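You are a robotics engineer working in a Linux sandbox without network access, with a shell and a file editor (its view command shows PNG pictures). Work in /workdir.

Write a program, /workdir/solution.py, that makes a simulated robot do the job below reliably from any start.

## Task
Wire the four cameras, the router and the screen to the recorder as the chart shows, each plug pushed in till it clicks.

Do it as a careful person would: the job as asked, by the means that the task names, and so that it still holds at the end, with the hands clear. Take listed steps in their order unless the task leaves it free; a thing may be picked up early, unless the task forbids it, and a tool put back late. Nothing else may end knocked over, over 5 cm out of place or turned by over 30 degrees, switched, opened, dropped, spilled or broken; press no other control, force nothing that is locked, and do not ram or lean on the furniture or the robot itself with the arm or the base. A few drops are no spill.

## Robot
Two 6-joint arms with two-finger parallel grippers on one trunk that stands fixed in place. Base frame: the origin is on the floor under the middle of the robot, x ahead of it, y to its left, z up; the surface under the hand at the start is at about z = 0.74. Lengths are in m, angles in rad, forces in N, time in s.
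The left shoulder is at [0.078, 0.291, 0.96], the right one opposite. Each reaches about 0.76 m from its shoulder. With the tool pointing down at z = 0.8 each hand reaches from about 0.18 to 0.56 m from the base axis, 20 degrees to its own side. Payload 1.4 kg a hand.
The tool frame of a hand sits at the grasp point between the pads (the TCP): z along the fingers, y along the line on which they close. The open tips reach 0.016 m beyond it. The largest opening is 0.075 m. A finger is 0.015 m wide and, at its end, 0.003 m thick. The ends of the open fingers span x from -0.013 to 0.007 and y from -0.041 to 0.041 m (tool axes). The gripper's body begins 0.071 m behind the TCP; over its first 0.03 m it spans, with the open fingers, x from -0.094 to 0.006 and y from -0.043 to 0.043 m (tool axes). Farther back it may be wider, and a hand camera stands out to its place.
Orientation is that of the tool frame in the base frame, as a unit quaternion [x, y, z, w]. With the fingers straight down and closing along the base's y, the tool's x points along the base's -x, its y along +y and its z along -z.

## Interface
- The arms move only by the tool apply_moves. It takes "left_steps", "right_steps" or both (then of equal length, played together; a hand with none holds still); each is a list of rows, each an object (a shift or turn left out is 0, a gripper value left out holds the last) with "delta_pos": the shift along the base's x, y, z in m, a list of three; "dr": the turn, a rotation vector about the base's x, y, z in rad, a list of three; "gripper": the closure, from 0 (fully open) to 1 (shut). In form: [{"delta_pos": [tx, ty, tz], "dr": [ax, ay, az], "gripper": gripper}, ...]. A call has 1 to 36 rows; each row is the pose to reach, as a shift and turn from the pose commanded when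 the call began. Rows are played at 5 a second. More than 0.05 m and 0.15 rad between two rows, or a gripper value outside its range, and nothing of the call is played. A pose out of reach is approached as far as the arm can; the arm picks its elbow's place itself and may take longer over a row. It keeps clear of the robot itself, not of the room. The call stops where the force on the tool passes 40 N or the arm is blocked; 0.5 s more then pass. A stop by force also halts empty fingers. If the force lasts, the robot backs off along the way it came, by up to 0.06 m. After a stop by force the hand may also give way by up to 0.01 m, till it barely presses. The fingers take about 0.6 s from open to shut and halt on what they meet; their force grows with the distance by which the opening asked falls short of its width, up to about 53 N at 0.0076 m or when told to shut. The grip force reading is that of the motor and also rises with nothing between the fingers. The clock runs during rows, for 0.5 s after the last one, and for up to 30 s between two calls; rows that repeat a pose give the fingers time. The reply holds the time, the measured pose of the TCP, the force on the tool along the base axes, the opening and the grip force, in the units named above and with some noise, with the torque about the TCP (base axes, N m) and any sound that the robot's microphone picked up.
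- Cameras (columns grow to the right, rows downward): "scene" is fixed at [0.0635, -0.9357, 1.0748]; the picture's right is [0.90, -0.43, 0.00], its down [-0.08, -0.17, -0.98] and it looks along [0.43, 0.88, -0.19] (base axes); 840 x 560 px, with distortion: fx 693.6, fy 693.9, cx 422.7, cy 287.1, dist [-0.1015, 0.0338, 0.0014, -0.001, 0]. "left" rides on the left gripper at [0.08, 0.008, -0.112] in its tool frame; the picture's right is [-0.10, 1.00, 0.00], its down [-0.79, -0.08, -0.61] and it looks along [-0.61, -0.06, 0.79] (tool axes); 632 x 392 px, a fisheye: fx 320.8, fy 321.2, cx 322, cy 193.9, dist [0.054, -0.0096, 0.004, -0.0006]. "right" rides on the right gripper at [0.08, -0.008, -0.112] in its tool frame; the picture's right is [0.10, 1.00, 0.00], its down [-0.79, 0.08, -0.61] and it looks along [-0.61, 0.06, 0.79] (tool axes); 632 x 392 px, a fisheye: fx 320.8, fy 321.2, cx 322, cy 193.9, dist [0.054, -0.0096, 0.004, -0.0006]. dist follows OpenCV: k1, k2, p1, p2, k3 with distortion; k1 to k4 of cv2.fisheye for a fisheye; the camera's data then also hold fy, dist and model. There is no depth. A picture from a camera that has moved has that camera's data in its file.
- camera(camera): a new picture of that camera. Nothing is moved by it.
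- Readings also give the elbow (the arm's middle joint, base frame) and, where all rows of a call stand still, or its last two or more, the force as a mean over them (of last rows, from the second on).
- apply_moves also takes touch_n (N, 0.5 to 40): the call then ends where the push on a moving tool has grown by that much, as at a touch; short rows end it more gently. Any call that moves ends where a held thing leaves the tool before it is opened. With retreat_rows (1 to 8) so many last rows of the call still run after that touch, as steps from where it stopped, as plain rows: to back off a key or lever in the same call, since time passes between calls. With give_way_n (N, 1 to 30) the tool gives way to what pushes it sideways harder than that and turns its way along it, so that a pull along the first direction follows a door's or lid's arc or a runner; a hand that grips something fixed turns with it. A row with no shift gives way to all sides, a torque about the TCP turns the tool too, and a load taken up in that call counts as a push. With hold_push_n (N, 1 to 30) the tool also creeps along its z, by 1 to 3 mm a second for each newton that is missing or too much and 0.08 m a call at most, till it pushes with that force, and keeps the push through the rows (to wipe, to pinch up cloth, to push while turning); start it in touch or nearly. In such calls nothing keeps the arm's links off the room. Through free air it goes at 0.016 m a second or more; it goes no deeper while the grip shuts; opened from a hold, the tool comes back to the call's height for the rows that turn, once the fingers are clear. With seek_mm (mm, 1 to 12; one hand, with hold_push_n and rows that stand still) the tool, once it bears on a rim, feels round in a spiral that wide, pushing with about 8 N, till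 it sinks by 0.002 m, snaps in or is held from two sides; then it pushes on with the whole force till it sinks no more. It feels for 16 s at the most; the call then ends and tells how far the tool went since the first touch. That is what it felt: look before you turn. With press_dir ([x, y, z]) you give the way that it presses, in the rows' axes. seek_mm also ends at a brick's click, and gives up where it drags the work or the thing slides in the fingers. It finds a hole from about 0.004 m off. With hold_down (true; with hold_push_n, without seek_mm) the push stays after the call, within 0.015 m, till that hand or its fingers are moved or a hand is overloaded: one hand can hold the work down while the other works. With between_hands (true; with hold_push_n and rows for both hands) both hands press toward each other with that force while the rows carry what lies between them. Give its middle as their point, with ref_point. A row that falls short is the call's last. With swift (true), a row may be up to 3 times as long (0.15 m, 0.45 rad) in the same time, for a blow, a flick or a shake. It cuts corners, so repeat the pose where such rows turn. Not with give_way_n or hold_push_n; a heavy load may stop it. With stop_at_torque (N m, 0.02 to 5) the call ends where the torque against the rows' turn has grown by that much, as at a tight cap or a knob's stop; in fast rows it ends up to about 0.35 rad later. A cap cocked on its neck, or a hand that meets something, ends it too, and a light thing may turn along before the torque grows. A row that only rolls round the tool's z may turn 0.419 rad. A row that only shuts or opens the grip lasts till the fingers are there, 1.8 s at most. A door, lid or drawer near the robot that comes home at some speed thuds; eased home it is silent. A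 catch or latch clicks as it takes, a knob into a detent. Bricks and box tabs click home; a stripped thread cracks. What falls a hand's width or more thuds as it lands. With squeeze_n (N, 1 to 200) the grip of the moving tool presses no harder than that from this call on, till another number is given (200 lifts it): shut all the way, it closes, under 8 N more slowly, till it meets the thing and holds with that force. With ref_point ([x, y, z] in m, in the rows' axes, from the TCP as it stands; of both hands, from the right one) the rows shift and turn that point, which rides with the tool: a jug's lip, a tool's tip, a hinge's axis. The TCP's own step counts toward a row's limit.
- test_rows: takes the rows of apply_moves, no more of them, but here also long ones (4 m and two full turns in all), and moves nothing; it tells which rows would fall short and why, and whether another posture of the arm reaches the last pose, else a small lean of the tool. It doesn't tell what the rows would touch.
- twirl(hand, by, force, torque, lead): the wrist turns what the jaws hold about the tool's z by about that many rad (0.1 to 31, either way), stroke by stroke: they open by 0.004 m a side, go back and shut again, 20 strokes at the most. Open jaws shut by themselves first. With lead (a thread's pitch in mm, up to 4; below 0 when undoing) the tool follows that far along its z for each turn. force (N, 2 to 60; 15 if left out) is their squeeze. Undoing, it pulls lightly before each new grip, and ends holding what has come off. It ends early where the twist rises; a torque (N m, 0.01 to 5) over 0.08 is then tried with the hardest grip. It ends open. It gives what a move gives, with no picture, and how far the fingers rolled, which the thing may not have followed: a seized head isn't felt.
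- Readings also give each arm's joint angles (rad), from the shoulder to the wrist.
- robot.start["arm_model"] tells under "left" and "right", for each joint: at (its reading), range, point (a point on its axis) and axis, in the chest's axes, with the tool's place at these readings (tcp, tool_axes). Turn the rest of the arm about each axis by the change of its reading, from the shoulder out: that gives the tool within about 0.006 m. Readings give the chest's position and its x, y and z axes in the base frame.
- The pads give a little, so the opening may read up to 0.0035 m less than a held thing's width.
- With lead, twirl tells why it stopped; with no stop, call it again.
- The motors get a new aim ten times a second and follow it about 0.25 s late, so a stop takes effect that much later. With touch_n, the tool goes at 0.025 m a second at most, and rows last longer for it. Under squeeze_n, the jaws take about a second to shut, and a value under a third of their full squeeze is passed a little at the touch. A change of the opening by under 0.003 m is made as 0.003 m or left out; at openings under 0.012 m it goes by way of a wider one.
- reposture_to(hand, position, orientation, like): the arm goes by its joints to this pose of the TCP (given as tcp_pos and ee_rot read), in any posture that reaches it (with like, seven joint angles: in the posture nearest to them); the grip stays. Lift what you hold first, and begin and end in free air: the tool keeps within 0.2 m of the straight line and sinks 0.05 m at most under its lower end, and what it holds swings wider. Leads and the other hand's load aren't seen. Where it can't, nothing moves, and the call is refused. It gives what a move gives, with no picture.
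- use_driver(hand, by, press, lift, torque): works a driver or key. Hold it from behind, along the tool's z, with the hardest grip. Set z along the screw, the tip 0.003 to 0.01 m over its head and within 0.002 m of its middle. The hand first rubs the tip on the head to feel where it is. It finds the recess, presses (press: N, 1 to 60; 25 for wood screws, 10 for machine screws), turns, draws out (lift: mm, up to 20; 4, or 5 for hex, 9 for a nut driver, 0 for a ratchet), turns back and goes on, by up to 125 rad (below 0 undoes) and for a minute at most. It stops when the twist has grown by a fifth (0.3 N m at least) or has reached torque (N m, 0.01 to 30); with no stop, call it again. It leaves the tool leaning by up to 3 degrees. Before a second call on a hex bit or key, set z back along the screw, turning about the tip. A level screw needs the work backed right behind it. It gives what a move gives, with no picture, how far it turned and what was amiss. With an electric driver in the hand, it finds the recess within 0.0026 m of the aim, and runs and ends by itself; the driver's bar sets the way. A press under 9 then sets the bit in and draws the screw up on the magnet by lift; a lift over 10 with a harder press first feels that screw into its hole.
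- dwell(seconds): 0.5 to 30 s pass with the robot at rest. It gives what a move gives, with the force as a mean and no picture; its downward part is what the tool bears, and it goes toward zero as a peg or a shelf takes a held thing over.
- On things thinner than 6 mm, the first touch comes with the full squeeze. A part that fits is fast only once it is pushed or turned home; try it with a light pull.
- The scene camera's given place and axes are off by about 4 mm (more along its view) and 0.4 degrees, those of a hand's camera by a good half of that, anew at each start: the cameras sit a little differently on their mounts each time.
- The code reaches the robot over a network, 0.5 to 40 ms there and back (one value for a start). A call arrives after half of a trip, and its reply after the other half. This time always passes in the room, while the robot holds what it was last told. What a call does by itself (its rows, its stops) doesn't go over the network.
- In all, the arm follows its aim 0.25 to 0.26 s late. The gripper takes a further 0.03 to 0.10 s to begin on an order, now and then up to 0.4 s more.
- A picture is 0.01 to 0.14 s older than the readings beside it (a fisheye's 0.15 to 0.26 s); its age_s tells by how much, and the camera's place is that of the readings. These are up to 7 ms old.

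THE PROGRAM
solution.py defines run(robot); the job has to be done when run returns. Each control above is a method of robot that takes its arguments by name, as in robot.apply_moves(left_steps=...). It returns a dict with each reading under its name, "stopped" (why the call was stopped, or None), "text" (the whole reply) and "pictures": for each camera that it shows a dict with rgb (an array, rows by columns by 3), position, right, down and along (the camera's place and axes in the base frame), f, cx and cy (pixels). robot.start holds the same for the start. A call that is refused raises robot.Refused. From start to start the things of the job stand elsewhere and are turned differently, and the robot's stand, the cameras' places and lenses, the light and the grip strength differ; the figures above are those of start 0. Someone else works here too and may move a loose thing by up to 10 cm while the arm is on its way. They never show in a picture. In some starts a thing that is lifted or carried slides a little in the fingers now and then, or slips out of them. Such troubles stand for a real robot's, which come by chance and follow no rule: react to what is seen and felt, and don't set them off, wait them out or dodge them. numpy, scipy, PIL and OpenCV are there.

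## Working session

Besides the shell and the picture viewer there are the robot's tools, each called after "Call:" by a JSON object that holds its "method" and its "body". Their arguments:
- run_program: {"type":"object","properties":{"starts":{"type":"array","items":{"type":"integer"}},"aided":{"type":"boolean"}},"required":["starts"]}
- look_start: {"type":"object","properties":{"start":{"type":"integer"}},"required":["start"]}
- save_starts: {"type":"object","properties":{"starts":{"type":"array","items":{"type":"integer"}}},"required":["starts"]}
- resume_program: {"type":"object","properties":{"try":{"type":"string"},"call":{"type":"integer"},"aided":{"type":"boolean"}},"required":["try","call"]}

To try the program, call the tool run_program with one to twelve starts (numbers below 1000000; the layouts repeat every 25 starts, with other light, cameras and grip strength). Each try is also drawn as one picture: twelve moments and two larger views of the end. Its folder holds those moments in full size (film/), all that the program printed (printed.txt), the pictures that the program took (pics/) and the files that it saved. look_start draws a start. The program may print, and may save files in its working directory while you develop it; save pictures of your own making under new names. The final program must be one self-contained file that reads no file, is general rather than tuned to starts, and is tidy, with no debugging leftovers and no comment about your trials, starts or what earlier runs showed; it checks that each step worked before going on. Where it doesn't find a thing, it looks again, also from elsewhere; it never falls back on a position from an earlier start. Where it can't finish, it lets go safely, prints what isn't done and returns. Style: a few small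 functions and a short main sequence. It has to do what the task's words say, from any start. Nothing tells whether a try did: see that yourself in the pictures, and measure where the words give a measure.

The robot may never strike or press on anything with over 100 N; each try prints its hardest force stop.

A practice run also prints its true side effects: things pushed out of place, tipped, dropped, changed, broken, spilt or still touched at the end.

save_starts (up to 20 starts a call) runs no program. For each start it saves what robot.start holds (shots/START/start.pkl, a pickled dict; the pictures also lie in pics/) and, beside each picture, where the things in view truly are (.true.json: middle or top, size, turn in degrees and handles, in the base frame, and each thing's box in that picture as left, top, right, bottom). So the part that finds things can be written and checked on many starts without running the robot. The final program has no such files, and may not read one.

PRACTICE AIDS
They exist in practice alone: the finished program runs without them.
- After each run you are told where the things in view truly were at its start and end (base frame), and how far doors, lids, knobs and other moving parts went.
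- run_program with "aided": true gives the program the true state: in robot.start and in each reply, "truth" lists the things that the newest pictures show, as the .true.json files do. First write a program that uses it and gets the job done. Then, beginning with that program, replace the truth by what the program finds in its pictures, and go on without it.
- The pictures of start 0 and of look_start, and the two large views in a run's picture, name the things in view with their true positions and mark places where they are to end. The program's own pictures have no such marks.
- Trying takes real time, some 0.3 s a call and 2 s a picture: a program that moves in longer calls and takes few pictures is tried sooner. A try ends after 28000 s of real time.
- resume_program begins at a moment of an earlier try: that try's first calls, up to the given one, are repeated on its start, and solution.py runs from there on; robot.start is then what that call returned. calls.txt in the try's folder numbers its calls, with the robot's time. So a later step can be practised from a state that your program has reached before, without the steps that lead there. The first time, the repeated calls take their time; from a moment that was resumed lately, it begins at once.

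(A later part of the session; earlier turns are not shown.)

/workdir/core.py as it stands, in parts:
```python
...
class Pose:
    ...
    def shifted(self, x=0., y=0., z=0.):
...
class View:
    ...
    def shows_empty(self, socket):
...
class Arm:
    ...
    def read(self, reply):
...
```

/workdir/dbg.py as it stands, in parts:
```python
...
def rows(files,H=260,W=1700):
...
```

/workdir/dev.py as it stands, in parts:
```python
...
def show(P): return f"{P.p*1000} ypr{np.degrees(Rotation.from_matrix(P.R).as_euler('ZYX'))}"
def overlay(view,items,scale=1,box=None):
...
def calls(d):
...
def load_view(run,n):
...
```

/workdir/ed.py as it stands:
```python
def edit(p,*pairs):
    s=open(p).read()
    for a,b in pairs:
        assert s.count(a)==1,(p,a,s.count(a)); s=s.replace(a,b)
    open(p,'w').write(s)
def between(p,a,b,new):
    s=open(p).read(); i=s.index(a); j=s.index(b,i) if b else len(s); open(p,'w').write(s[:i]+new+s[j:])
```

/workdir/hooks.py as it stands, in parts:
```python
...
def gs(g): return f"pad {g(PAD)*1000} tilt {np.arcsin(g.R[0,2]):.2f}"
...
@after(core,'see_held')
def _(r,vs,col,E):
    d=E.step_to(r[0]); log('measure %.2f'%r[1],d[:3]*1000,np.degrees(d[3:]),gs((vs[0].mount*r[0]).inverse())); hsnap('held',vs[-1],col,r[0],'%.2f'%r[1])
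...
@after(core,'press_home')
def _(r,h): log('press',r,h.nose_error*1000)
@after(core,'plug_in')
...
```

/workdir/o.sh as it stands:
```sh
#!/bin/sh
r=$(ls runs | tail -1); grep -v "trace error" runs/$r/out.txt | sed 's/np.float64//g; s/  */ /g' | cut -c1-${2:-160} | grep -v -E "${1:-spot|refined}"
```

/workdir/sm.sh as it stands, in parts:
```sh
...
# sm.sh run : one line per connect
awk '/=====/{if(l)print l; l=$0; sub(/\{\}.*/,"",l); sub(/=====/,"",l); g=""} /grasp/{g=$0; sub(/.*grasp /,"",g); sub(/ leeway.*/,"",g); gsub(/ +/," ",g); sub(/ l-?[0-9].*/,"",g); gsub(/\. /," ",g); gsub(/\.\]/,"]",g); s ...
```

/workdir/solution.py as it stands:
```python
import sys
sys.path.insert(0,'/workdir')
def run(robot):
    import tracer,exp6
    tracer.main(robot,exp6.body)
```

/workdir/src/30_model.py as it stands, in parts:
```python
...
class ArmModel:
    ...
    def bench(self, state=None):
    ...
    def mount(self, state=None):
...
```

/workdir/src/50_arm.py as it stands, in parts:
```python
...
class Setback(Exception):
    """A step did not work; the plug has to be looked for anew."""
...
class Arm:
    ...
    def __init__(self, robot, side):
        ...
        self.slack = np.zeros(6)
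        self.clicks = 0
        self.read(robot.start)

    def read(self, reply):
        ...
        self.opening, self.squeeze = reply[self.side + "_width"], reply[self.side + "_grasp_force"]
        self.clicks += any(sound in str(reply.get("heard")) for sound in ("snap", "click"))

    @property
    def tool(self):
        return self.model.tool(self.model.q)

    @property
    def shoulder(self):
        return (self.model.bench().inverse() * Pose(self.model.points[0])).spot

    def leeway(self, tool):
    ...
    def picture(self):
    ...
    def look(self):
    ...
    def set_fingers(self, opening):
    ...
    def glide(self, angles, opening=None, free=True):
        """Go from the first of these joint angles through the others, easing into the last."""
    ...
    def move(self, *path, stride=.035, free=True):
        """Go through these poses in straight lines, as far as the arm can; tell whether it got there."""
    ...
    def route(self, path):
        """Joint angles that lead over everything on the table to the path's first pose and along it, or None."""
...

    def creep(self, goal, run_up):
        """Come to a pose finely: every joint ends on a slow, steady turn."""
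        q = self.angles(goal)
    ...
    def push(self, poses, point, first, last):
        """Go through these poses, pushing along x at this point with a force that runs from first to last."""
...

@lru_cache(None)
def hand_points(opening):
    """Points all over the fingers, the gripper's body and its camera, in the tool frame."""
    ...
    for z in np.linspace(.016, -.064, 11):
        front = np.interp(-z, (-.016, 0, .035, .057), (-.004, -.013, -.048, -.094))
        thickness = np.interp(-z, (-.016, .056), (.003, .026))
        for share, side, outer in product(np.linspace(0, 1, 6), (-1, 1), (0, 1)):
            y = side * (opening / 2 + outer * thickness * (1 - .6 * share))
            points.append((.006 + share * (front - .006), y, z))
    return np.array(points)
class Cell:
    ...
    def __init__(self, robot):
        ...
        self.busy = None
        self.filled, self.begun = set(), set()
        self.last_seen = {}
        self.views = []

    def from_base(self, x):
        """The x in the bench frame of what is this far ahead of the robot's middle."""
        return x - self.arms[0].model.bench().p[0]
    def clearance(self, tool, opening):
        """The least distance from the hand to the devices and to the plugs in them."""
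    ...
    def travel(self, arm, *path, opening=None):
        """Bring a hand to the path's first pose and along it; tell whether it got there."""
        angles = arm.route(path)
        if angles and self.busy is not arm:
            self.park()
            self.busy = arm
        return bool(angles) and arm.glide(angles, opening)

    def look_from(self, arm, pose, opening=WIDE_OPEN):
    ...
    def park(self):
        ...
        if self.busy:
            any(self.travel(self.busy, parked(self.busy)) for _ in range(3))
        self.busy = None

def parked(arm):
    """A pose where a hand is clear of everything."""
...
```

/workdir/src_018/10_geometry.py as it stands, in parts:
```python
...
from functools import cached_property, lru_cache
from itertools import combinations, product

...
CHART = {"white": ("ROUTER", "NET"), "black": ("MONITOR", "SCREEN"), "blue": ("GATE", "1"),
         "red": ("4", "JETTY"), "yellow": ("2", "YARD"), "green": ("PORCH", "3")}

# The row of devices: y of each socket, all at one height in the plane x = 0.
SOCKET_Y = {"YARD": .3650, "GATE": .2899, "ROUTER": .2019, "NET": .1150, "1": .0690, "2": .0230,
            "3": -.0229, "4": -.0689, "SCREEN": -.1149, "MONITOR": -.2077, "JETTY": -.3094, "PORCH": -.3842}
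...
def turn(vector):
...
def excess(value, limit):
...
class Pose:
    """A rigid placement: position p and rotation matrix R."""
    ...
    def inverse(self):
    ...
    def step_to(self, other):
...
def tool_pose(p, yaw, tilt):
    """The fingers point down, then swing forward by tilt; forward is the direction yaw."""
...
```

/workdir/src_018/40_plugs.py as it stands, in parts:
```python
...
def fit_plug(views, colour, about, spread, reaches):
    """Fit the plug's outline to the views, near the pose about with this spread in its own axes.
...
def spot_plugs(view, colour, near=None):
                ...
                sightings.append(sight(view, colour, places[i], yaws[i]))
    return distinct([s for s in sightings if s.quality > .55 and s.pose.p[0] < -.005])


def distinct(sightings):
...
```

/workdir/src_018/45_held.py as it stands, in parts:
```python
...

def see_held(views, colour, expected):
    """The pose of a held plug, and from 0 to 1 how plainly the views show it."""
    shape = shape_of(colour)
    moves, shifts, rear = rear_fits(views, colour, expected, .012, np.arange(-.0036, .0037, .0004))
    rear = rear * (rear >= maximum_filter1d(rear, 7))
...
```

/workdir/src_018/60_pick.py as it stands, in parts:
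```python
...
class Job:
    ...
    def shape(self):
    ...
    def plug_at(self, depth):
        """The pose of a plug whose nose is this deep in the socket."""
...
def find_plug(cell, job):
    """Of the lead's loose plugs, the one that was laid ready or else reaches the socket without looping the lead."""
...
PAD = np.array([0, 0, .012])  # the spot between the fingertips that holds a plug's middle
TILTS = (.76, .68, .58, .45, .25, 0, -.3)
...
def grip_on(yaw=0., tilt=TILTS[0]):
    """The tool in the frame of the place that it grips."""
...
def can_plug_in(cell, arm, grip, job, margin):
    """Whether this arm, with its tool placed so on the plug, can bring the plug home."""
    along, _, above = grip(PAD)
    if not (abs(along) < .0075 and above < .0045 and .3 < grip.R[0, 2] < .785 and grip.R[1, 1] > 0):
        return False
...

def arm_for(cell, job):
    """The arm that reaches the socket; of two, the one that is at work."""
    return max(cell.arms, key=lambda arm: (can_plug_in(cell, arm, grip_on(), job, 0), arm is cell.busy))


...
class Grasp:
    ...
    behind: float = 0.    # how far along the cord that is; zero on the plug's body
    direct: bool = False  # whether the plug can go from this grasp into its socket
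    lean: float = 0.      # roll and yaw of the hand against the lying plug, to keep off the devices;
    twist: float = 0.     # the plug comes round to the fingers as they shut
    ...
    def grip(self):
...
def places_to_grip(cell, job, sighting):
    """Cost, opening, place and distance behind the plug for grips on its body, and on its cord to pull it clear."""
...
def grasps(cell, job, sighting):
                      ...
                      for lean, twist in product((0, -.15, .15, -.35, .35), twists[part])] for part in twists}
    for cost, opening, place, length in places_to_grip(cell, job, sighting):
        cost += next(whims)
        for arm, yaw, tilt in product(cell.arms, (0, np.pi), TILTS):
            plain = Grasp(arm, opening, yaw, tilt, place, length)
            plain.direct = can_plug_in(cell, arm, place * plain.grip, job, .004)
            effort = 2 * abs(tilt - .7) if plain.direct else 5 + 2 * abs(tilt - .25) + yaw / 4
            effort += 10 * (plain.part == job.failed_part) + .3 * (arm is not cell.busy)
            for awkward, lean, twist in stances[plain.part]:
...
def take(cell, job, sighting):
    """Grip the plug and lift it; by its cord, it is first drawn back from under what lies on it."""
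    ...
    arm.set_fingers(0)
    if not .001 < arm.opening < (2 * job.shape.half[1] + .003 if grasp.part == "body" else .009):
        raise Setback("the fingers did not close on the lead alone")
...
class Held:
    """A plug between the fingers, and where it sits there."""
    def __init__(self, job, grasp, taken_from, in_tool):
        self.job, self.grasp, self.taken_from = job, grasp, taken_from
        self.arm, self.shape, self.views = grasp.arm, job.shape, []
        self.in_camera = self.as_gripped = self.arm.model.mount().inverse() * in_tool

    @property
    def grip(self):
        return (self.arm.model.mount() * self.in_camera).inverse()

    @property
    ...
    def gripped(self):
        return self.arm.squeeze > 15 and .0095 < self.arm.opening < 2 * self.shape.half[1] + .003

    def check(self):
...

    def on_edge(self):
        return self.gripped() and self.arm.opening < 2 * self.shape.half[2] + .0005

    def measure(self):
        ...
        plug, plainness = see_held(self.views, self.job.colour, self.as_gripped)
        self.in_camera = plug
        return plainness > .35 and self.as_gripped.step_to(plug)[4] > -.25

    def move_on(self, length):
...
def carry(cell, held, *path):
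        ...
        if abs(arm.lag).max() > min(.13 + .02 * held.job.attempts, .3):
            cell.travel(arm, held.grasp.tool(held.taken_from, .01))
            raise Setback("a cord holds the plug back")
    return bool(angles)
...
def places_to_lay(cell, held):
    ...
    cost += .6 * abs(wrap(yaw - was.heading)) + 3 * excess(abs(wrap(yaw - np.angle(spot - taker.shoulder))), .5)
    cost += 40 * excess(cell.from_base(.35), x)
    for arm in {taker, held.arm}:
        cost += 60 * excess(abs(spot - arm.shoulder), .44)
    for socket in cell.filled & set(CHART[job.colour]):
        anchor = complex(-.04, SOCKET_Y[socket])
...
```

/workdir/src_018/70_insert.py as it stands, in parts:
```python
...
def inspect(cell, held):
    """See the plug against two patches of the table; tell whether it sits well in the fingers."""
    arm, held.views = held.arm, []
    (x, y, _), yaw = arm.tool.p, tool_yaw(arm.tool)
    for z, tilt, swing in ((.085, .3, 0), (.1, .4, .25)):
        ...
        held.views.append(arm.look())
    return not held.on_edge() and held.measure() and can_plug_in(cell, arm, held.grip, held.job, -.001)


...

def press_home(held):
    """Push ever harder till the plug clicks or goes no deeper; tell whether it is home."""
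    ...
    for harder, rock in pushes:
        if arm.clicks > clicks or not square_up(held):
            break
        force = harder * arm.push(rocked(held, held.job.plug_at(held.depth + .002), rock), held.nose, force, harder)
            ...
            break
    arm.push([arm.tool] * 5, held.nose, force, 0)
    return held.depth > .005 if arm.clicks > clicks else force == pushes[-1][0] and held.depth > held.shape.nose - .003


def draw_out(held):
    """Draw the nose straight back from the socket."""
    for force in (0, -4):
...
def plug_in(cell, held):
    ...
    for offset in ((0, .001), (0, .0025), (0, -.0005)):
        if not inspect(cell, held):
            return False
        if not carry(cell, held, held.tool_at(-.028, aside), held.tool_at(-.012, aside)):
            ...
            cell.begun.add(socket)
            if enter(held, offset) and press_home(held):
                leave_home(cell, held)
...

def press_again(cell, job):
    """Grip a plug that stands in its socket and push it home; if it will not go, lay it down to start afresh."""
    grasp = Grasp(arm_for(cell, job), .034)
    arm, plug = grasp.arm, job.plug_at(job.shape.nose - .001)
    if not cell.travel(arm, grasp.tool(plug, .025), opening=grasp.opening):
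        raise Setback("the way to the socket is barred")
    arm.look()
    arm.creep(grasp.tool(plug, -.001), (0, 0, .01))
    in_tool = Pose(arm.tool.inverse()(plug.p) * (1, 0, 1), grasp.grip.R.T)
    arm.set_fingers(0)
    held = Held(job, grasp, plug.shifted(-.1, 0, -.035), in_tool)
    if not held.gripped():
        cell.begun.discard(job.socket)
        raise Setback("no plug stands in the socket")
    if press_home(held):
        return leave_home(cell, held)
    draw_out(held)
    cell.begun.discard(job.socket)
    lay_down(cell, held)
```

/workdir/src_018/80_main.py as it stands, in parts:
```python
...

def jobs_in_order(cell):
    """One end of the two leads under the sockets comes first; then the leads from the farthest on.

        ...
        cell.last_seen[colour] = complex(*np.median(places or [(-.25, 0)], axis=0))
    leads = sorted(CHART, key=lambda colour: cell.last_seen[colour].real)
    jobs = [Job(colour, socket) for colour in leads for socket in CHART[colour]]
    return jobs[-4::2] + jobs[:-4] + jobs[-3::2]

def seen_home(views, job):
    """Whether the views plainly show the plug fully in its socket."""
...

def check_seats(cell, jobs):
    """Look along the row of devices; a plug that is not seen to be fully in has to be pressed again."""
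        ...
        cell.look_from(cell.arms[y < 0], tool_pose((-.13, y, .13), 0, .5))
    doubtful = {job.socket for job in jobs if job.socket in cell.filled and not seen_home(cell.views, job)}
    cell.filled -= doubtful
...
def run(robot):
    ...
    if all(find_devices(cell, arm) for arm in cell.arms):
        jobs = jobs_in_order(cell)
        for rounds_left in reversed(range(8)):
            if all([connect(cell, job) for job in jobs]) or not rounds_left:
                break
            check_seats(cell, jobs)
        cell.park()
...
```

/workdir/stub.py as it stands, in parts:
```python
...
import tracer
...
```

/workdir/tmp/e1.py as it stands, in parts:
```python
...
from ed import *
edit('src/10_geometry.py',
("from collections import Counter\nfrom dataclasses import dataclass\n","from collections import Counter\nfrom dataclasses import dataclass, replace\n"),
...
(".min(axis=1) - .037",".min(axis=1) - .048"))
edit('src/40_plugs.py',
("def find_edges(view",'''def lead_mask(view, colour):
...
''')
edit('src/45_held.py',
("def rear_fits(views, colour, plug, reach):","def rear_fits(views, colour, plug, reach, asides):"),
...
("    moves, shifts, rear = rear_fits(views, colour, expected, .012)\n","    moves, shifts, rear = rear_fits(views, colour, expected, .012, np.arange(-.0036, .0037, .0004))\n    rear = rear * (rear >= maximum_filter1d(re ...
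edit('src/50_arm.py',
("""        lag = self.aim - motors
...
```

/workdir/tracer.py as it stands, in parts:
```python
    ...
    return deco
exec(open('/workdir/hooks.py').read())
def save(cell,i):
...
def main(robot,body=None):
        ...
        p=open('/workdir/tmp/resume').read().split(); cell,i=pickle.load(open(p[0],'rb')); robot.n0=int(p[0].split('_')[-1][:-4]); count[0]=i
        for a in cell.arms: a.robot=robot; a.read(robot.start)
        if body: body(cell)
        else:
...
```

```bash
cd /workdir && cat > e.py <<'E'
from ed import *
edit('src/40_plugs.py',
("""    return distinct([s for s in sightings if s.quality > .55 and s.pose.p[0] < -.005])
""","""    return distinct([s for s in sightings if s.quality > .55 and s.pose.p[0] + .02 * abs(s.pose.R[0, 0]) < -.003])
"""))
edit('src/45_held.py',
('def see_held(views, colour, expected):','def see_held(views, colour, expected, sideways=.0036):'),
('np.arange(-.0036, .0037, .0004))','np.arange(-sideways, sideways + .0001, .0004))'))
edit('src/50_arm.py',
("        self.clicks = 0\n","        self.clicks = self.pops = 0\n"),
("""for sound in ("snap", "click"))
""","""for sound in ("snap", "click"))
        self.pops += "pop" in str(reply.get("heard"))
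"""),
('''    def creep(self, goal, run_up):
''','''    def travel(self, *path, opening=None):
        """Go over everything to the path's first pose and along it; tell whether the hand got there."""
        angles = self.route(path)
        return bool(angles) and self.glide(angles, opening)

    def park(self):
        any(self.travel(parked(self)) for _ in range(3))

    def creep(self, goal, run_up):
'''),
("""        self.filled, self.begun = set(), set()
""","""        self.filled, self.begun = set(), set()
        self.pops_at_click = {}
"""),
('''    def from_base(self, x):
''','''    @property
    def pops(self):
        """How often a plug was heard to come out."""
        return sum(arm.pops for arm in self.arms)

    def from_base(self, x):
'''),
('''        """Bring a hand to the path's first pose and along it; tell whether it got there."""
        angles = arm.route(path)
        if angles and self.busy is not arm:
            self.park()
            self.busy = arm
        return bool(angles) and arm.glide(angles, opening)
''','''        """Let an arm travel, with the other out of its way."""
        if self.busy is not arm and arm.route(path):
            self.park()
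            self.busy = arm
        return self.busy is arm and arm.travel(*path, opening=opening)
'''),
("            any(self.travel(self.busy, parked(self.busy)) for _ in range(3))\n","            self.busy.park()\n"))
edit('src/60_pick.py',
("abs(along) < .0075 and above < .0045 and","abs(along) < .0075 and -.0065 < above < .0045 and"),
('''def arm_for(cell, job):
    """The arm that reaches the socket; of two, the one that is at work."""
    return max(cell.arms, key=lambda arm: (can_plug_in(cell, arm, grip_on(), job, 0), arm is cell.busy))
''','''def nose_is_free(grip):
    """Whether this grip leaves room for the other hand to take the plug's nose."""
    along, _, above = grip(PAD)
    return -.016 < along < .007 and abs(above) < .015 and grip.R[0, 2] > -.12 and grip.R[1, 1] > 0


def reaches_socket(cell, arm, job):
    return can_plug_in(cell, arm, grip_on(), job, 0)


def arm_for(cell, job):
    """The arm that reaches the socket; of two, the one that is at work."""
    return max(cell.arms, key=lambda arm: (reaches_socket(cell, arm, job), arm is cell.busy))
'''),
("    direct: bool = False  # whether the plug can go from this grasp into its socket\n","    direct: bool = False  # whether the plug can go on to its socket without being laid down\n"),
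("""    for cost, opening, place, length in places_to_grip(cell, job, sighting):
""","""    able = [arm for arm in cell.arms if reaches_socket(cell, arm, job)]
    for cost, opening, place, length in places_to_grip(cell, job, sighting):
"""),
("""            plain.direct = can_plug_in(cell, arm, place * plain.grip, job, .004)
            effort = 2 * abs(tilt - .7) if plain.direct else 5 + 2 * abs(tilt - .25) + yaw / 4
""","""            ready = can_plug_in(cell, arm, place * plain.grip, job, .004)
            plain.direct = ready or (arm in able and nose_is_free(place * plain.grip))
            effort = 2 * abs(tilt - .7) if ready else (3 if plain.direct else 5) + 2 * abs(tilt - .25) + yaw / 4
"""),
("(2 * job.shape.half[1] + .003 if grasp.part","(2 * job.shape.half[1] + .004 if grasp.part"),
("""        self.arm, self.shape, self.views = grasp.arm, job.shape, []
        self.in_camera = self.as_gripped = self.arm.model.mount().inverse() * in_tool
""","""        self.arm, self.shape, self.views = grasp.arm, job.shape, []
        self.retreat = grasp.tool(taken_from, .01)
        self.sits_at(in_tool)

    def sits_at(self, in_tool):
        self.in_camera = self.as_gripped = self.arm.model.mount().inverse() * in_tool
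"""),
("self.arm.opening < 2 * self.shape.half[1] + .003\n","self.arm.opening < 2 * self.shape.half[1] + .004\n"),
("""    def on_edge(self):
""","""    def lies_flat(self):
        return abs(self.arm.opening + .001 - 2 * self.shape.half[1]) < .0014

    def on_edge(self):
"""),
("""        self.in_camera = plug
        return plainness > .35 and self.as_gripped.step_to(plug)[4] > -.25
""","""        seen = plainness > .35 and self.as_gripped.step_to(plug)[4] > -.25
        self.in_camera = plug if seen else self.as_gripped
        return seen
"""),
("            cell.travel(arm, held.grasp.tool(held.taken_from, .01))\n","            cell.travel(arm, held.retreat)\n"),
("""    cost += 40 * excess(cell.from_base(.35), x)
""","""    cost += 40 * excess(cell.from_base(.35), x)
    if job.colour in NEAR_LEADS:
        cost += 80 * excess(SHELTER + .03, y * np.sign(SOCKET_Y[job.socket]))
"""),
)
edit('src/10_geometry.py',
('''
# The row of devices: y''','''NEAR_LEADS = "white", "black"  # they join neighbouring sockets, and the other leads come to lie round them
SHELTER = .12                  # this far from the middle, nothing hangs out of the recorder's numbered sockets

# The row of devices: y'''))
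edit('src/70_insert.py',
("    return not held.on_edge() and held.measure() and can_plug_in(cell, arm, held.grip, held.job, -.001)\n",
 "    return held.measure() and can_plug_in(cell, arm, held.grip, held.job, -.001)\n"),
("""    arm, held.views = held.arm, []
""","""    if not held.lies_flat():
        return False
    arm, held.views = held.arm, []
"""),
("        if arm.clicks > clicks or not square_up(held):\n","        if arm.clicks > clicks or (held.views and not square_up(held)):\n"),
("""    arm.push([arm.tool] * 5, held.nose, force, 0)
    return held.depth > .005 if arm.clicks > clicks else force == pushes[-1][0] and held.depth > held.shape.nose - .003
""","""    arm.push([arm.tool] * 5, held.nose, force, 0)
    if arm.clicks > clicks and held.depth > .005:
        cell.pops_at_click[held.job.socket] = cell.pops
        return True
    return force == pushes[-1][0] and held.depth > held.shape.nose - .003
"""),
("def press_home(held):","def press_home(cell, held):"),
("        if not inspect(cell, held):\n","        if not (inspect(cell, held) or (regrip(cell, held) and inspect(cell, held))):\n"),
("if enter(held, offset) and press_home(held):","if enter(held, offset) and press_home(cell, held):"),
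)
between('src/70_insert.py','def press_again',None,'''def press_again(cell, job):
    """Grip a plug that stands in its socket and push it straight home."""
    grasp = Grasp(arm_for(cell, job), .034)
    arm, plug = grasp.arm, job.plug_at(job.shape.nose - .002)
    if not cell.travel(arm, grasp.tool(plug, .025), opening=grasp.opening):
        raise Setback("the way to the socket is barred")
    arm.look()
    arm.creep(grasp.tool(plug, -.001), (0, 0, .01))
    arm.set_fingers(0)
    held = Held(job, grasp, plug, grasp.grip.inverse())
    if not held.gripped():
        cell.begun.discard(job.socket)
        raise Setback("no plug stands in the socket")
    for first, last in pairwise((0, 8, 14, 18, 21, 0)):
        arm.push([arm.tool] * 5, held.nose, first, last)
    leave_home(cell, held)

''')
edit('src/70_insert.py',("(held.views and not square_up(held))","not square_up(held)"))
edit('src/10_geometry.py',("from itertools import combinations, product","from itertools import combinations, pairwise, product"))
open('src/65_regrip.py','w').write('''

# ---------------------------------------------------------------- taking a plug anew, with the other hand's help

LOOSE = .04  # an opening in which a plug can be turned


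def end_on(helper, roll, back=0.):
    """The helper's tool in the frame of a plug whose nose it holds; without roll it holds the narrow sides."""
    return Pose(R=turn([roll * helper.sign, 0, 0])) * tool_pose((.032 + back, 0, 0), np.pi, np.pi / 2)


def meeting_place(cell, held, helper):
    """A pose for the plug, near where it lay, in which both hands reach it with room to spare; or None."""
    arm = held.arm
    across = turn([0, 0, helper.sign * np.pi / 2]) @ turn([0, -.4, 0])
    plugs = [arm.model.bench().inverse() * Pose((x, arm.sign * y, .87), across)
             for x in (.31, .35, .39) for y in (-.1, -.05, 0, .05, .1, .15)]
    grips = [(arm, held.grip), (arm, grip_on())]
    grips += [(helper, end_on(helper, roll, back)) for roll in (0, np.pi / 2) for back in (0, .06)]
    for plug in sorted(plugs, key=lambda plug: abs(plug.spot - held.taken_from.spot)):
        if all(cell.clearance(plug * grip, LOOSE) > .02 and hand.leeway(plug * grip) > .2 for hand, grip in grips):
            return plug
    return None


def hold_nose(helper, plug, roll):
    """Let the helper take the nose of a plug in this pose; tell whether it has it."""
    goal = plug * end_on(helper, roll)
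    if not helper.travel(*(plug * end_on(helper, roll, back) for back in (.06, .03)), opening=LOOSE):
        return False
    helper.look()
    helper.creep(goal, -.025 * goal.R[:, 2])
    helper.set_fingers(0)
    return helper.opening > .002


def grip_anew(held, plug):
    """Shut the fingers on a plug that the helper holds in about this pose."""
    arm = held.arm
    view = arm.look()
    camera = arm.model.camera()
    seen, plainness = see_held([view], held.job.colour, camera.inverse() * plug, .008)
    goal = Pose(camera(seen.p) if plainness > .3 else plug.p, plug.R) * grip_on()
    arm.creep(goal, -.008 * goal.R[:, 2])
    arm.set_fingers(0)
    held.grasp = Grasp(arm, LOOSE)
    held.sits_at(grip_on().inverse())


def regrip(cell, held):
    """Have the other hand hold the plug and roll it flat, to take it better; tell whether that was done."""
    arm, helper = held.arm, cell.arms[held.arm.sign > 0]
    place = nose_is_free(held.grip) and meeting_place(cell, held, helper)
    if not (place and carry(cell, held, place * held.grip)):
        return False
    held.check()
    arm.look()
    plug = arm.tool * held.grip.inverse()
    try:
        if not hold_nose(helper, plug, np.pi / 2 if held.lies_flat() or held.on_edge() else np.pi / 4):
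            return False
        arm.set_fingers(LOOSE)
        arm.move(plug * grip_on())
        by_narrow_sides = helper.opening > 2 * held.shape.nose_top + .001
        for roll in (0, np.pi / 2, np.pi / 4) if by_narrow_sides else (np.pi / 2, 0, np.pi / 4):
            arm.set_fingers(LOOSE)
            helper.move(plug * end_on(helper, roll))
            grip_anew(held, plug)
            if held.lies_flat():
                return True
        held.check()
        return False
    finally:
        helper.set_fingers(LOOSE)
        helper.move(helper.tool * Pose((0, 0, -.06)))
        helper.park()


''')
between('src/80_main.py','def seen_home','def check_seats','''def surely_home(cell, job):
    """Whether the plug was heard to click and is not seen to stand out, or else is plainly seen fully in."""
    home, clicked = job.plug_at(job.shape.nose), cell.pops_at_click.get(job.socket) == cell.pops
    near = [view for view in cell.views if len(view.marks) > 3 and abs(view.pose.p[1] - home.p[1]) < .2]
    if not near or any(view.shows_empty(job.socket) for view in near):
        return False
    plug, found = fit_plug(near, job.colour, home, (.003, .0005, .0005, .02, .02, .02), (3, 2, 2))
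    return home.p[0] - plug.p[0] < (.0025 if clicked else .001) if found > .4 else clicked


''')
edit('src/80_main.py',("not seen_home(cell.views, job)","not surely_home(cell, job)"),
('''def jobs_in_order(cell):
''','''def shelter(cell, job):
    """Move a plug that has to wait from where other leads will come to hang over it."""
    try:
        sighting = find_plug(cell, job)
        if sighting.pose.p[1] * np.sign(SOCKET_Y[job.socket]) < SHELTER:
            lay_down(cell, take(cell, job, sighting))
    except Setback:
        release(cell)
    job.failed_part = ""


def jobs_in_order(cell):
'''),
("""    leads = sorted(CHART, key=lambda colour: cell.last_seen[colour].real)
""","""    leads = sorted(CHART, key=lambda colour: (colour in NEAR_LEADS, cell.last_seen[colour].real))
"""),
("""        jobs = jobs_in_order(cell)
""","""        jobs = jobs_in_order(cell)
        for first_end, second_end in zip(jobs[:2], jobs[-2:]):
            connect(cell, first_end)
            shelter(cell, second_end)
"""))
edit('hooks.py',("def _(r,vs,col,E):","def _(r,vs,col,E,*a):"),("def _(r,h): log('press',r","def _(r,cell,h): log('press',r"))
open('hooks.py','a').write('''
@after(core,'meeting_place')
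def _(r,cell,h,H): log('meet',r and show(r),'width %.1f'%(h.arm.opening*1000),gs(h.grip))
@after(core,'hold_nose')
def _(r,H,P,roll):
    log('nose',r,'%.1f'%(H.opening*1000),(P.inverse()*H.tool).p*1000)
    if os.path.exists('/workdir/tmp/more'): snap('xnose',H.picture(),[],(H.tool(PAD),(160,130)),2)
@after(core,'grip_anew')
def _(r,h,P): log('anew %.1f'%(h.arm.opening*1000),(P.inverse()*h.arm.tool)(PAD)*1000)
@after(core,'regrip')
def _(r,cell,h): log('REGRIP',r)
@after(core,'shelter')
def _(r,cell,j): log('SHELTERED',j.socket,j.laid)
''')
E
python3 --version; python3 e.py && sh build.sh && python3 -c "import tracer" && tail -c 200 src/60_pick.py | cat -A | tail -3; sed -i 's|/FAILED/{l=l" F"}|/REGRIP True/{l=l" R"} /REGRIP False/{l=l" r-"} /SHELTERED/{l=l" S"} /FAILED/{l=l" F"}|' sm.sh; cat t16.py | head -40
```

```text
Python 3.13.15
    cell.last_seen[held.job.colour] = end.spot + held.grasp.behind * np.exp(1j * (tool_yaw(end) - held.grasp.yaw))$
    held.job.laid = True$
$
from dev import *
from dbg import rows
import glob
ims=[]
for run,st,n,cols in (('016_start20',20,17,('blue','green')),('016_start24',20,17,('blue','red')),('016_start1',None,375,('yellow','blue')),('016_start10',None,423,('yellow','blue'))):
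  st=st or max(k for k in (int(f.split('_')[-1][:-4]) for f in glob.glob(f'runs/{run}/state*')) if k<=n)
  cell=pickle.load(open(f'runs/{run}/state_{st}.pkl','rb'))[0]
  N=[k for k in sorted(int(f[-8:-4]) for f in glob.glob(f'runs/{run}/views/*')) if k<=n]
  cell.views=[load_view(run,k) for k in N[-(6 if n<20 else 2):]]
  sp=table_spots(cell); im=np.dstack([covered(cell.views,CHART,flat(sp,.003))*255]*3).astype(np.uint8); im=cv2.resize(im,None,fx=2,fy=2)
  px=lambda p:(int((p[0]-sp[0,0].real)/.0015),int((p[1]+.48)/.0015))
  for c in cols:
   for so in CHART[c]:
    for fp in ('','body'):
     job=Job(c,so,failed_part=fp); S=distinct([s for v in cell.views for s in spot_plugs(v,c)])
     s=min(S[:2],key=lambda s:s.pose.p[0]) if S else cord_end(cell,job); t=time.time()
     try: g=best_grasp(cell,job,s)
     except Setback as e: print(e); continue
     t1=time.time(); h=Held(job,g,s.lying,(g.place*g.grip).inverse()); w=way_down(cell,h)
     print(run,c,so,(s.pose.p[:2]*1000).round(),g.arm.side,'%.3f'%g.behind,g.tilt,g.yaw,g.lean,g.twist,'%.3f'%g.opening,g.direct,'%.1fs'%(t1-t),len(g.arm.route([g.tool(s.lying,.06),g.tool(s.lying,.025)]) or []),'lay',(w[-1].p*1000).round(),'%.0f'%np.degrees(tool_yaw(w[-1])),'%.1fs'%(time.time()-t1))
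     cv2.arrowedLine(im,px(w[-1].p),px(w[-1]((-.03,0,0))),(0,0,255),1); cv2.circle(im,px(g.tool(s.lying).p),3,(0,255,0))
  ims.append(im.transpose(1,0,2)[::-1,::-1].copy())
rows(ims,260)
```

```bash
cd /workdir && python3 - <<'E'
from ed import *
edit('tracer.py',("        for a in cell.arms: a.robot=robot; a.read(robot.start)\n","        cell.__dict__.setdefault('pops_at_click',{})\n        for a in cell.arms: a.robot=robot; a.__dict__.setdefault('pops',0); a.read(robot.start)\n"))
E
cp stub.py solution.py; echo 1500 > tmp/limit; touch tmp/more; echo "/workdir/runs/018_start45/state_821.pkl 1" > tmp/resume
```

```text
(no output)
```

Call:
{"method": "resume_program", "body": {"try": "018_start45", "call": 821}}

```text
start 45: the program ran to its end; ended at 1393 s after 107 calls; force stops 0; side effects: none; picture: runs/026_start45/film.png
truly, at the start (base frame, m): blue lead middle [0.215, 0.019, 0.743]; blue plug middle [0.211, -0.132, 0.746], turned -174.0 degrees; blue plug middle [0.251, -0.127, 0.746], turned -174.0 degrees; yellow lead middle [0.382, -0.397, 0.745]; yellow plug middle [0.346, -0.255, 0.746], turned 7.0 degrees; yellow plug middle [0.374, -0.244, 0.746], turned 1.0 degrees; green lead middle [0.293, -0.343, 0.743]; green plug middle [0.254, -0.194, 0.746], turned 8.0 degrees; green plug middle [0.295, -0.195, 0.746], turned 7.0 degrees; red lead middle [0.377, 0.032, 0.744]; red plug middle [0.333, -0.112, 0.746], turned 169.0 degrees; red plug middle [0.369, -0.118, 0.746], turned 178.0 degrees; white lead middle [0.423, 0.013, 0.744]; white plug middle [0.428, -0.138, 0.746], turned -176.0 degrees; white plug middle [0.464, -0.131, 0.746], turned -170.0 degrees; black lead middle [0.421, -0.453, 0.743]
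truly, at the end (base frame, m): blue lead middle [0.406, -0.03, 0.774]; blue plug middle [0.486, -0.121, 0.785], turned -91.0 degrees; blue plug middle [0.486, 0.1, 0.785], turned -89.0 degrees; yellow lead middle [0.369, 0.004, 0.769]; yellow plug middle [0.486, 0.174, 0.785], turned -88.0 degrees; yellow plug middle [0.486, -0.166, 0.785], turned -92.0 degrees; green lead middle [0.377, -0.393, 0.763]; green plug middle [0.486, -0.214, 0.785], turned -88.0 degrees; green plug middle [0.486, -0.574, 0.785], turned -92.0 degrees; red lead middle [0.368, -0.365, 0.769]; red plug middle [0.486, -0.5, 0.785], turned -90.0 degrees; red plug middle [0.486, -0.259, 0.785], turned -89.0 degrees; white lead middle [0.344, -0.015, 0.758]; white plug middle [0.486, -0.075, 0.785], turned -90.0 degrees; white plug middle [0.486, 0.012, 0.785], turned -90.0 degrees; black lead middle [0.343, -0.366, 0.756]
```

```bash
cd /workdir && ./o.sh "spot|refined|push|slip" 150; grep -c "trace error" runs/026_start45/out.txt; cat dbg.py; python3 dbg.py 026_start45 822 930 "held xnose" 200
```

```text
[ 821 0.0] ===== 7 ('red', 'JETTY') {} resume at 821
[ 825 1235.8] grasp r at [-176. -20.] -11 q0.85 D -4 t0.00 l0 w0 o28 leeway 0.40 room 0.037 hazard 0.1
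[ 827 1239.1] grasp r at [-174. -20.] -8 q0.61 D -4 t0.00 l0 w0 o28 leeway 0.41 room 0.037 hazard 0.0
[ 832 1247.5] shut 0.0122 57.2 pad [-4.3 0. -2.7] tilt 0.00 tipz 42.6
[ 832 1247.5] meet [-163.3 40.8 126.6] ypr[ 89.7 -23.2 -0.6] width 12.2 pad [-4.3 0. -2.7] tilt 0.00
[ 842 1264.6] nose False 0.0 [34.3 -2.2 1.8]
[ 846 1271.8] REGRIP False
[ 846 1271.8] FAILED JETTY
[ 846 1271.8] way down [-166. -51.2 23.8] -0 room 59
[ 853 1282.8] way down [-166. -51.2 23.8] -0 room 59
[ 858 1291.3] laid [-160.6 -59.7 55.8] ypr[ -0. 1.3 -58.4]
[ 864 1299.9] grasp r at [-160. -71.] -2 q0.90 D 0 t0.25 l0 w0 o28 leeway 0.19 room 0.045 hazard 0.0
[ 866 1302.9] grasp r at [-160. -68.] 1 q0.60 D 0 t0.25 l0 w0 o28 leeway 0.19 room 0.045 hazard 0.0
[ 872 1312.3] shut 0.0122 56.6 pad [-2. 0. 1.2] tilt 0.25 tipz 40.7
[ 872 1312.3] meet [-163.3 40.8 126.7] ypr[ 89.7 -23.2 -0.6] width 12.2 pad [-2. 0. 1.2] tilt 0.25
[ 882 1329.6] nose True 10.4 [31.1 -0.1 4.2]
[ 888 1338.6] measure 0.73 [-0.3 1.2 0.7] [ 0. -7. 0.1] pad [ 0.2 1.6 -2.2] tilt 0.64
[ 890 1342.7] anew 15.2 [1.2 1.3 2.8]
[ 893 1350.3] REGRIP True
[ 899 1357.3] measure 0.69 [-1.1 1. -3.9] [-0.2 -1.4 -0.2] pad [ 1.2 -1. 3.9] tilt 0.74
[ 907 1368.8] felt -3.0
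[ 916 1382.5] enter True (0, 0.001) [ 4. -0.2 1.1] [-8.1, 2.2, 2.8]
 [#924 t=1388.3] {'heard': 'snap'}
[ 925 1389.8] press True [14.3 -2. -0.4]
[ 928 1392.9] PLUGGED JETTY
[ 928 1392.9] END real 319 cpu 9 missing {'SCREEN'}
0
import sys,glob,cv2,numpy as np
# dbg.py run first last [pattern] [height]
def rows(files,H=260,W=1700):
    out=[];cur=[];w=0
    for f in files:
        im=cv2.imread(f) if isinstance(f,str) else f; im=cv2.resize(im,(im.shape[1]*H//im.shape[0],H),interpolation=cv2.INTER_AREA if H<im.shape[0] else cv2.INTER_CUBIC)
        if w+im.shape[1]>W and cur: out.append(np.hstack(cur)); cur=[];w=0
        cur.append(im); w+=im.shape[1]
    out.append(np.hstack(cur)); W=max(o.shape[1] for o in out)
    cv2.imwrite('/workdir/tmp/a.png',np.vstack([cv2.copyMakeBorder(o,0,0,0,W-o.shape[1],0) for o in out]))
if __name__=='__main__':
    a=sys.argv; pat=a[4] if len(a)>4 else ''
    fs=[f for f in sorted(glob.glob(f'/workdir/runs/{a[1]}/dbg/*')) if int(a[2])<=int(f.split('/')[-1][:4])<=int(a[3]) and any(p in f.split('/')[-1] for p in pat.split(','))]
    print(len(fs)); rows(fs[:40],int(a[5]) if len(a)>5 else 260)
0Traceback (most recent call last):
  File "/workdir/dbg.py", line 14, in <module>
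    print(len(fs)); rows(fs[:40],int(a[5]) if len(a)>5 else 260)
                    ~~~~^^^^^^^^^^^^^^^^^^^^^^^^^^^^^^^^^^^^^^^^
  File "/workdir/dbg.py", line 9, in rows
    out.append(np.hstack(cur)); W=max(o.shape[1] for o in out)
               ~~~~~~~~~^^^^^
    return _nx.concatenate(arrs, 1, dtype=dtype, casting=casting)
           ~~~~~~~~~~~~~~~^^^^^^^^^^^^^^^^^^^^^^^^^^^^^^^^^^^^^^^
ValueError: need at least one array to concatenate
```

```bash
cd /workdir && cat tv.py; ls runs/026_start45/views | tr '\n' ' '; python3 tv.py 026_start45 836-843 876-889
```

```text
# tv.py run n... : hand views (nearest at or before n), upright, small
from dev import *
from dbg import rows
import glob
run=sys.argv[1]; ns=sorted(int(f[-8:-4]) for f in glob.glob(f'runs/{run}/views/*')); ims=[]
want=[]
for a in sys.argv[2:]:
    if '-' in a: lo,hi=map(int,a.split('-')); want+=[k for k in ns if lo<=k<=hi]
    else: want.append(max(k for k in ns if k<=int(a)))
for n in want:
    v=load_view(run,n); im=overlay(v,[]); cv2.putText(im,f'{n} {v.side[0]}',(3,24),0,.9,(0,255,0),2); ims.append(im[60:] if 0 else im)
rows(ims,210 if len(ims)>12 else 260 if len(ims)>6 else 350)
0823.pkl 0825.pkl 0827.pkl 0829.pkl 0838.pkl 0840.pkl 0853.pkl 0860.pkl 0862.pkl 0864.pkl 0866.pkl 0868.pkl 0878.pkl 0880.pkl 0888.pkl 0897.pkl 0899.pkl 0905.pkl 0907.pkl 0909.pkl 0911.pkl 0913.pkl 0915.pkl 0917.pkl 0919.pkl 0921.pkl 0923.pkl 0928.pkl 
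```

View /workdir/tmp/a.png

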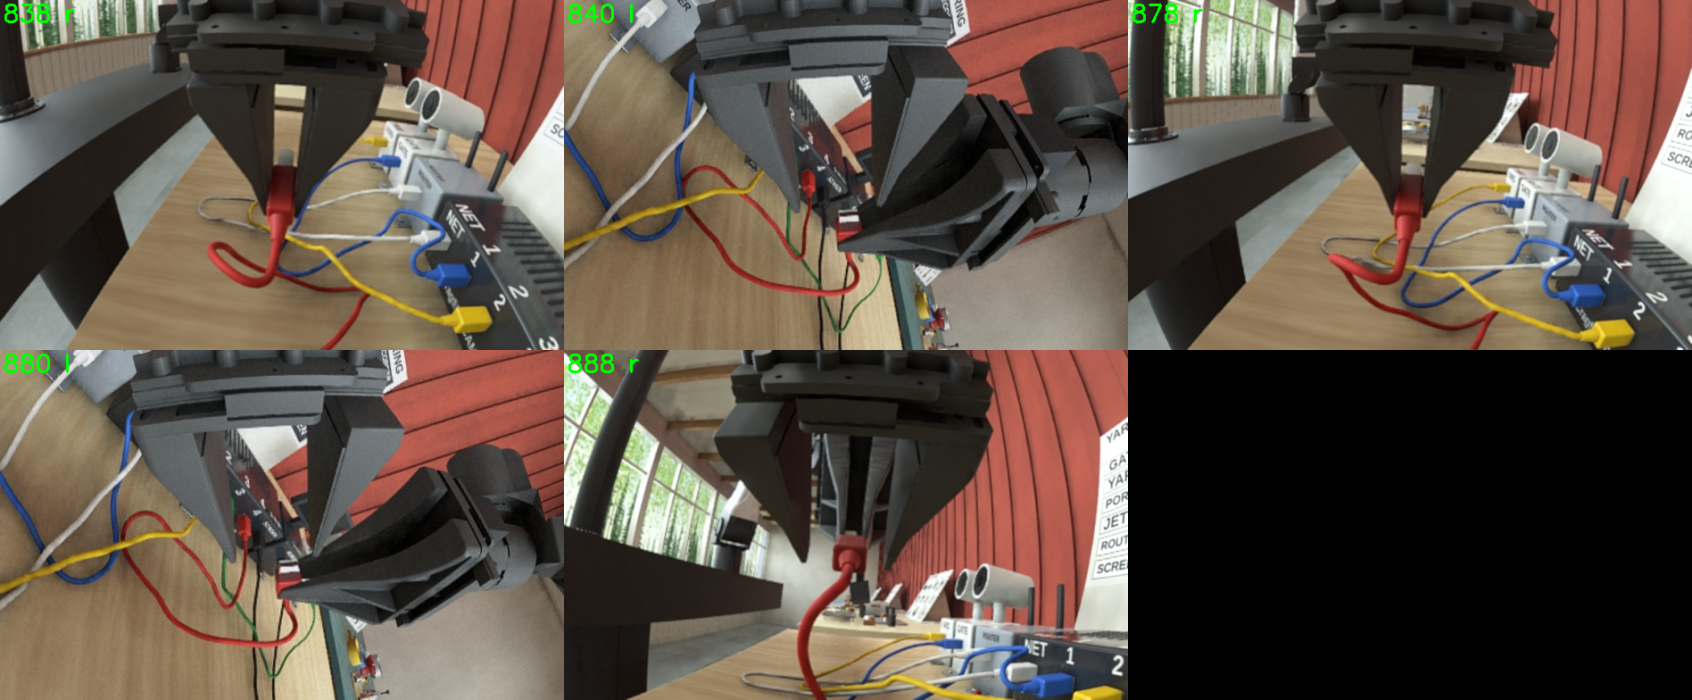

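```bash
cd /workdir && cat > t34.py <<'E'
from dev import *
from dbg import rows
P=Pose((-.1633,.0408,.1266),Rotation.from_euler('ZYX',(89.7,-23.2,-.6),degrees=True).as_matrix())
ims=[]
for n in (838,840,878,880):
    v=load_view('026_start45',n); print(n,len(v.marks)); ims.append(overlay(v,[('red',P,'')],4,(P.p,(110,100))))
import glob
ims+=sorted(glob.glob('runs/026_start45/dbg/*xnose*'))
rows(ims,360)
E
python3 t34.py
```

```text
838 4
840 2
878 4
880 2
```

View /workdir/tmp/a.png

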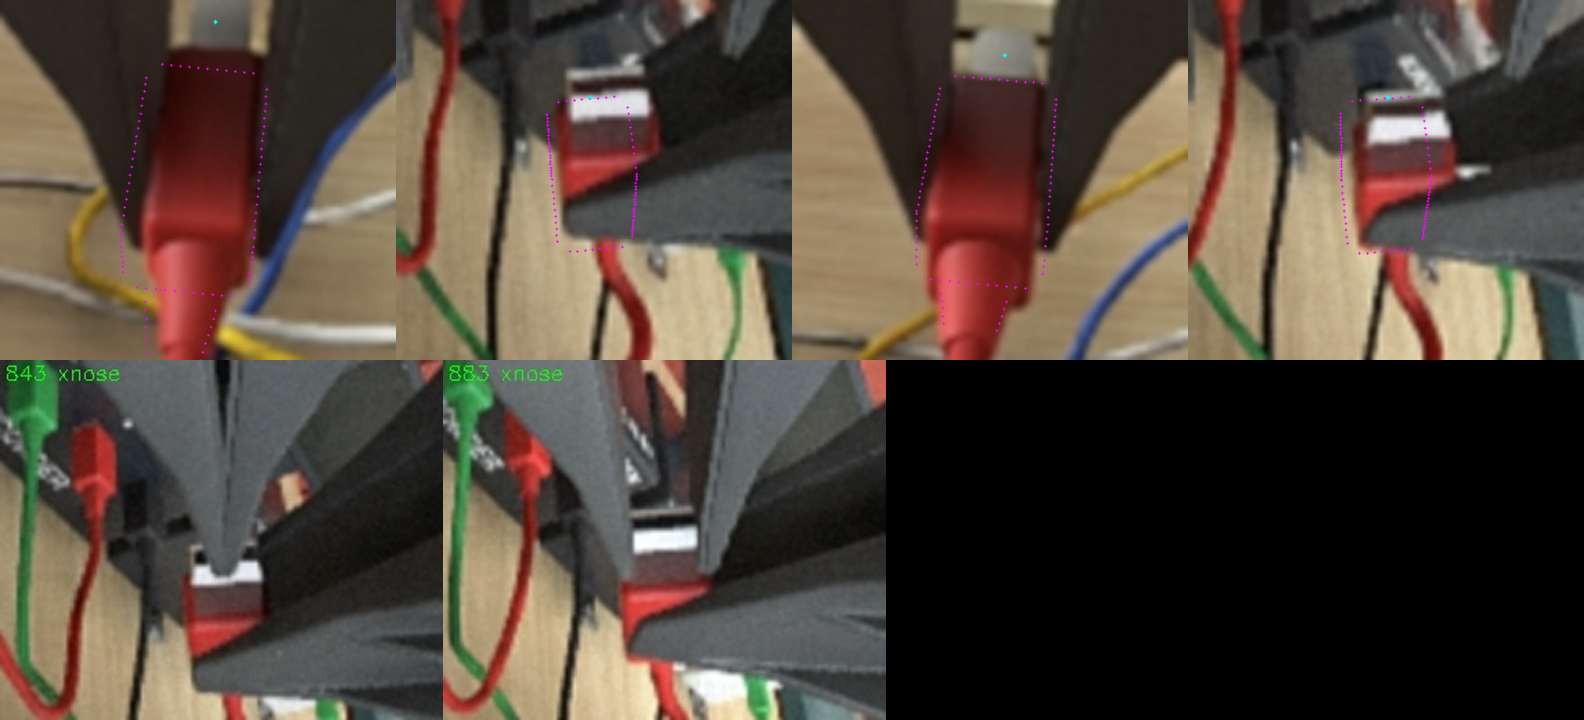

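```bash
cd /workdir && python3 - <<'E'
from dev import *
C=calls('runs/026_start45')
for n in list(range(837,845))+list(range(877,888)):
    name,kw,r=C[n-821]
    print(n,name[:6],list(kw)[0][:5],*[np.array(r[s+'_tcp_pos'])*1000 for s in('left','right')],r['left_ft_force'],r['right_ft_force'],r['left_width'],r['right_width'])
E
```

```text
837 apply_ right [305.4 422.7 974.4] [ 334.3 -145.6  884.2] [3.0, 1.2, 0.3] [3.6, 1.7, -0.5] 0.075 0.0122Traceback (most recent call last):
  File "<stdin>", line 5, in <module>
KeyError: 'left_tcp_pos'
```

```bash
cd /workdir && python3 - <<'E'
from dev import *
C=calls('runs/026_start45')
for n in list(range(837,845))+list(range(877,888)):
    name,kw,r=C[n-821]
    if name!='camera': print(n,list(kw)[0][:5],*[np.array(r[s+'_tcp_pos'])*1000 for s in('left','right')],r['left_ft_force'],r['right_ft_force'],r['left_width'],r['right_width'])
E
```

```text
837 right [305.4 422.7 974.4] [ 334.3 -145.6  884.2] [3.0, 1.2, 0.3] [3.6, 1.7, -0.5] 0.075 0.0122
839 left_ [ 334.4 -101.3  894.2] [ 334.3 -145.6  884.2] [-2.5, 3.0, 1.6] [2.6, 1.1, -0.1] 0.0401 0.0122
841 left_ [ 338.6 -127.8  892.1] [ 335.8 -153.2  882.9] [-3.2, 6.3, 3.3] [3.0, -0.6, -1.3] 0.0401 0.0122
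842 left_ [ 339.  -129.2  890.8] [ 334.8 -151.6  883.2] [-2.6, 5.1, 2.0] [3.2, 0.5, -0.3] 0.0 0.0122
844 left_ [ 339.5 -128.7  886.7] [ 334.1 -151.8  883.3] [-2.5, 3.4, 0.2] [3.4, -1.0, 0.4] 0.0399 0.0122
877 right [308.2 421.6 977.2] [ 333.9 -153.9  885.4] [0.3, -0.6, -2.8] [0.7, -1.0, -2.5] 0.0401 0.0122
879 left_ [ 333.6 -103.7  890.1] [ 333.9 -153.9  885.4] [-2.7, 3.2, 2.7] [1.2, -0.1, -2.6] 0.0401 0.0122
881 left_ [ 335.4 -132.8  884.1] [ 333.9 -153.9  885.4] [-3.1, 3.5, 1.0] [0.8, -0.8, -2.4] 0.0401 0.012
882 left_ [ 336.  -135.2  888.1] [ 334.  -154.1  885.4] [-2.1, 1.9, 2.1] [1.6, -0.6, -1.9] 0.0104 0.012
884 right [ 336.2 -135.2  888. ] [ 333.6 -153.4  885.8] [-1.6, 1.7, 1.1] [0.3, -0.8, -3.2] 0.0104 0.0401
885 right [ 336.2 -135.2  888. ] [ 328.1 -163.8  875. ] [-1.7, 1.6, 0.6] [-1.7, 0.4, 2.2] 0.0104 0.0401
886 right [ 336.2 -135.2  888. ] [ 328.1 -163.8  875. ] [-1.6, 2.4, 0.6] [-0.6, -0.5, 1.0] 0.0104 0.0401
887 left_ [ 334.7 -130.8  886. ] [ 328.1 -163.8  875. ] [3.1, -2.4, -1.1] [0.5, 0.4, 2.2] 0.0104 0.0401
```

```bash
cd /workdir && cat > e.py <<'E'
from ed import *
edit('src/50_arm.py',
('''@lru_cache(None)
def hand_points(opening):''','''def finger_front(z):
    """The x of a finger's sloping front edge, in the tool frame."""
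    return np.interp(-z, (-.016, 0, .035, .057), (-.004, -.013, -.048, -.094))


@lru_cache(None)
def hand_points(opening):'''),
("        front = np.interp(-z, (-.016, 0, .035, .057), (-.004, -.013, -.048, -.094))\n",""),
("share * (front - .006)","share * (finger_front(z) - .006)"))
edit('src/60_pick.py',
("""    along, _, above = grip(PAD)
    return -.016 < along < .007 and abs(above) < .015 and grip.R[0, 2] > -.12 and grip.R[1, 1] > 0
""","""    x, _, z = grip.inverse()((.021, 0, .021))  # where the other hand's open fingertip comes
    on_body = np.linalg.norm(grip(PAD)) < .018
    return on_body and x < finger_front(z) - .003 and grip.R[0, 2] > -.12 and grip.R[1, 1] > 0
"""),
("(arm in able and nose_is_free(place * plain.grip))","(arm in able and nose_is_free(place.shifted(.002, 0, -.003) * plain.grip))"))
between('src/65_regrip.py','    goal = plug * end_on(helper, roll)\n','    helper.set_fingers(0)','''    far, near, round_tip, goal = (plug * end_on(helper, roll, back) for back in (.06, .03, .005, 0))
    if not helper.travel(far, near, opening=LOOSE):
        return False
    helper.look()
    helper.creep(round_tip, near.p - round_tip.p)
    helper.set_fingers(.02)
    helper.move(goal, free=False)
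''')
edit('src/65_regrip.py',("LOOSE = .04 ","LOOSE = .036 "),
("""        helper.set_fingers(LOOSE)
        helper.move(helper.tool""","""        helper.set_fingers(.026)
        helper.move(helper.tool"""))
E
python3 e.py && sh build.sh && python3 -c "
from dev import *
for t in TILTS: print(t,[int(nose_is_free(Pose((a+.002,0,-.003))*grip_on(0,t))) for a in (-.009,-.004,0,.004,.009)])
"; echo 2000 > tmp/limit
```

```text
0.76 [1, 1, 1, 1, 1]
0.68 [1, 1, 1, 1, 1]
0.58 [1, 1, 1, 1, 1]
0.45 [1, 1, 1, 1, 0]
0.25 [1, 1, 1, 0, 0]
0 [1, 0, 0, 0, 0]
-0.3 [0, 0, 0, 0, 0]
```

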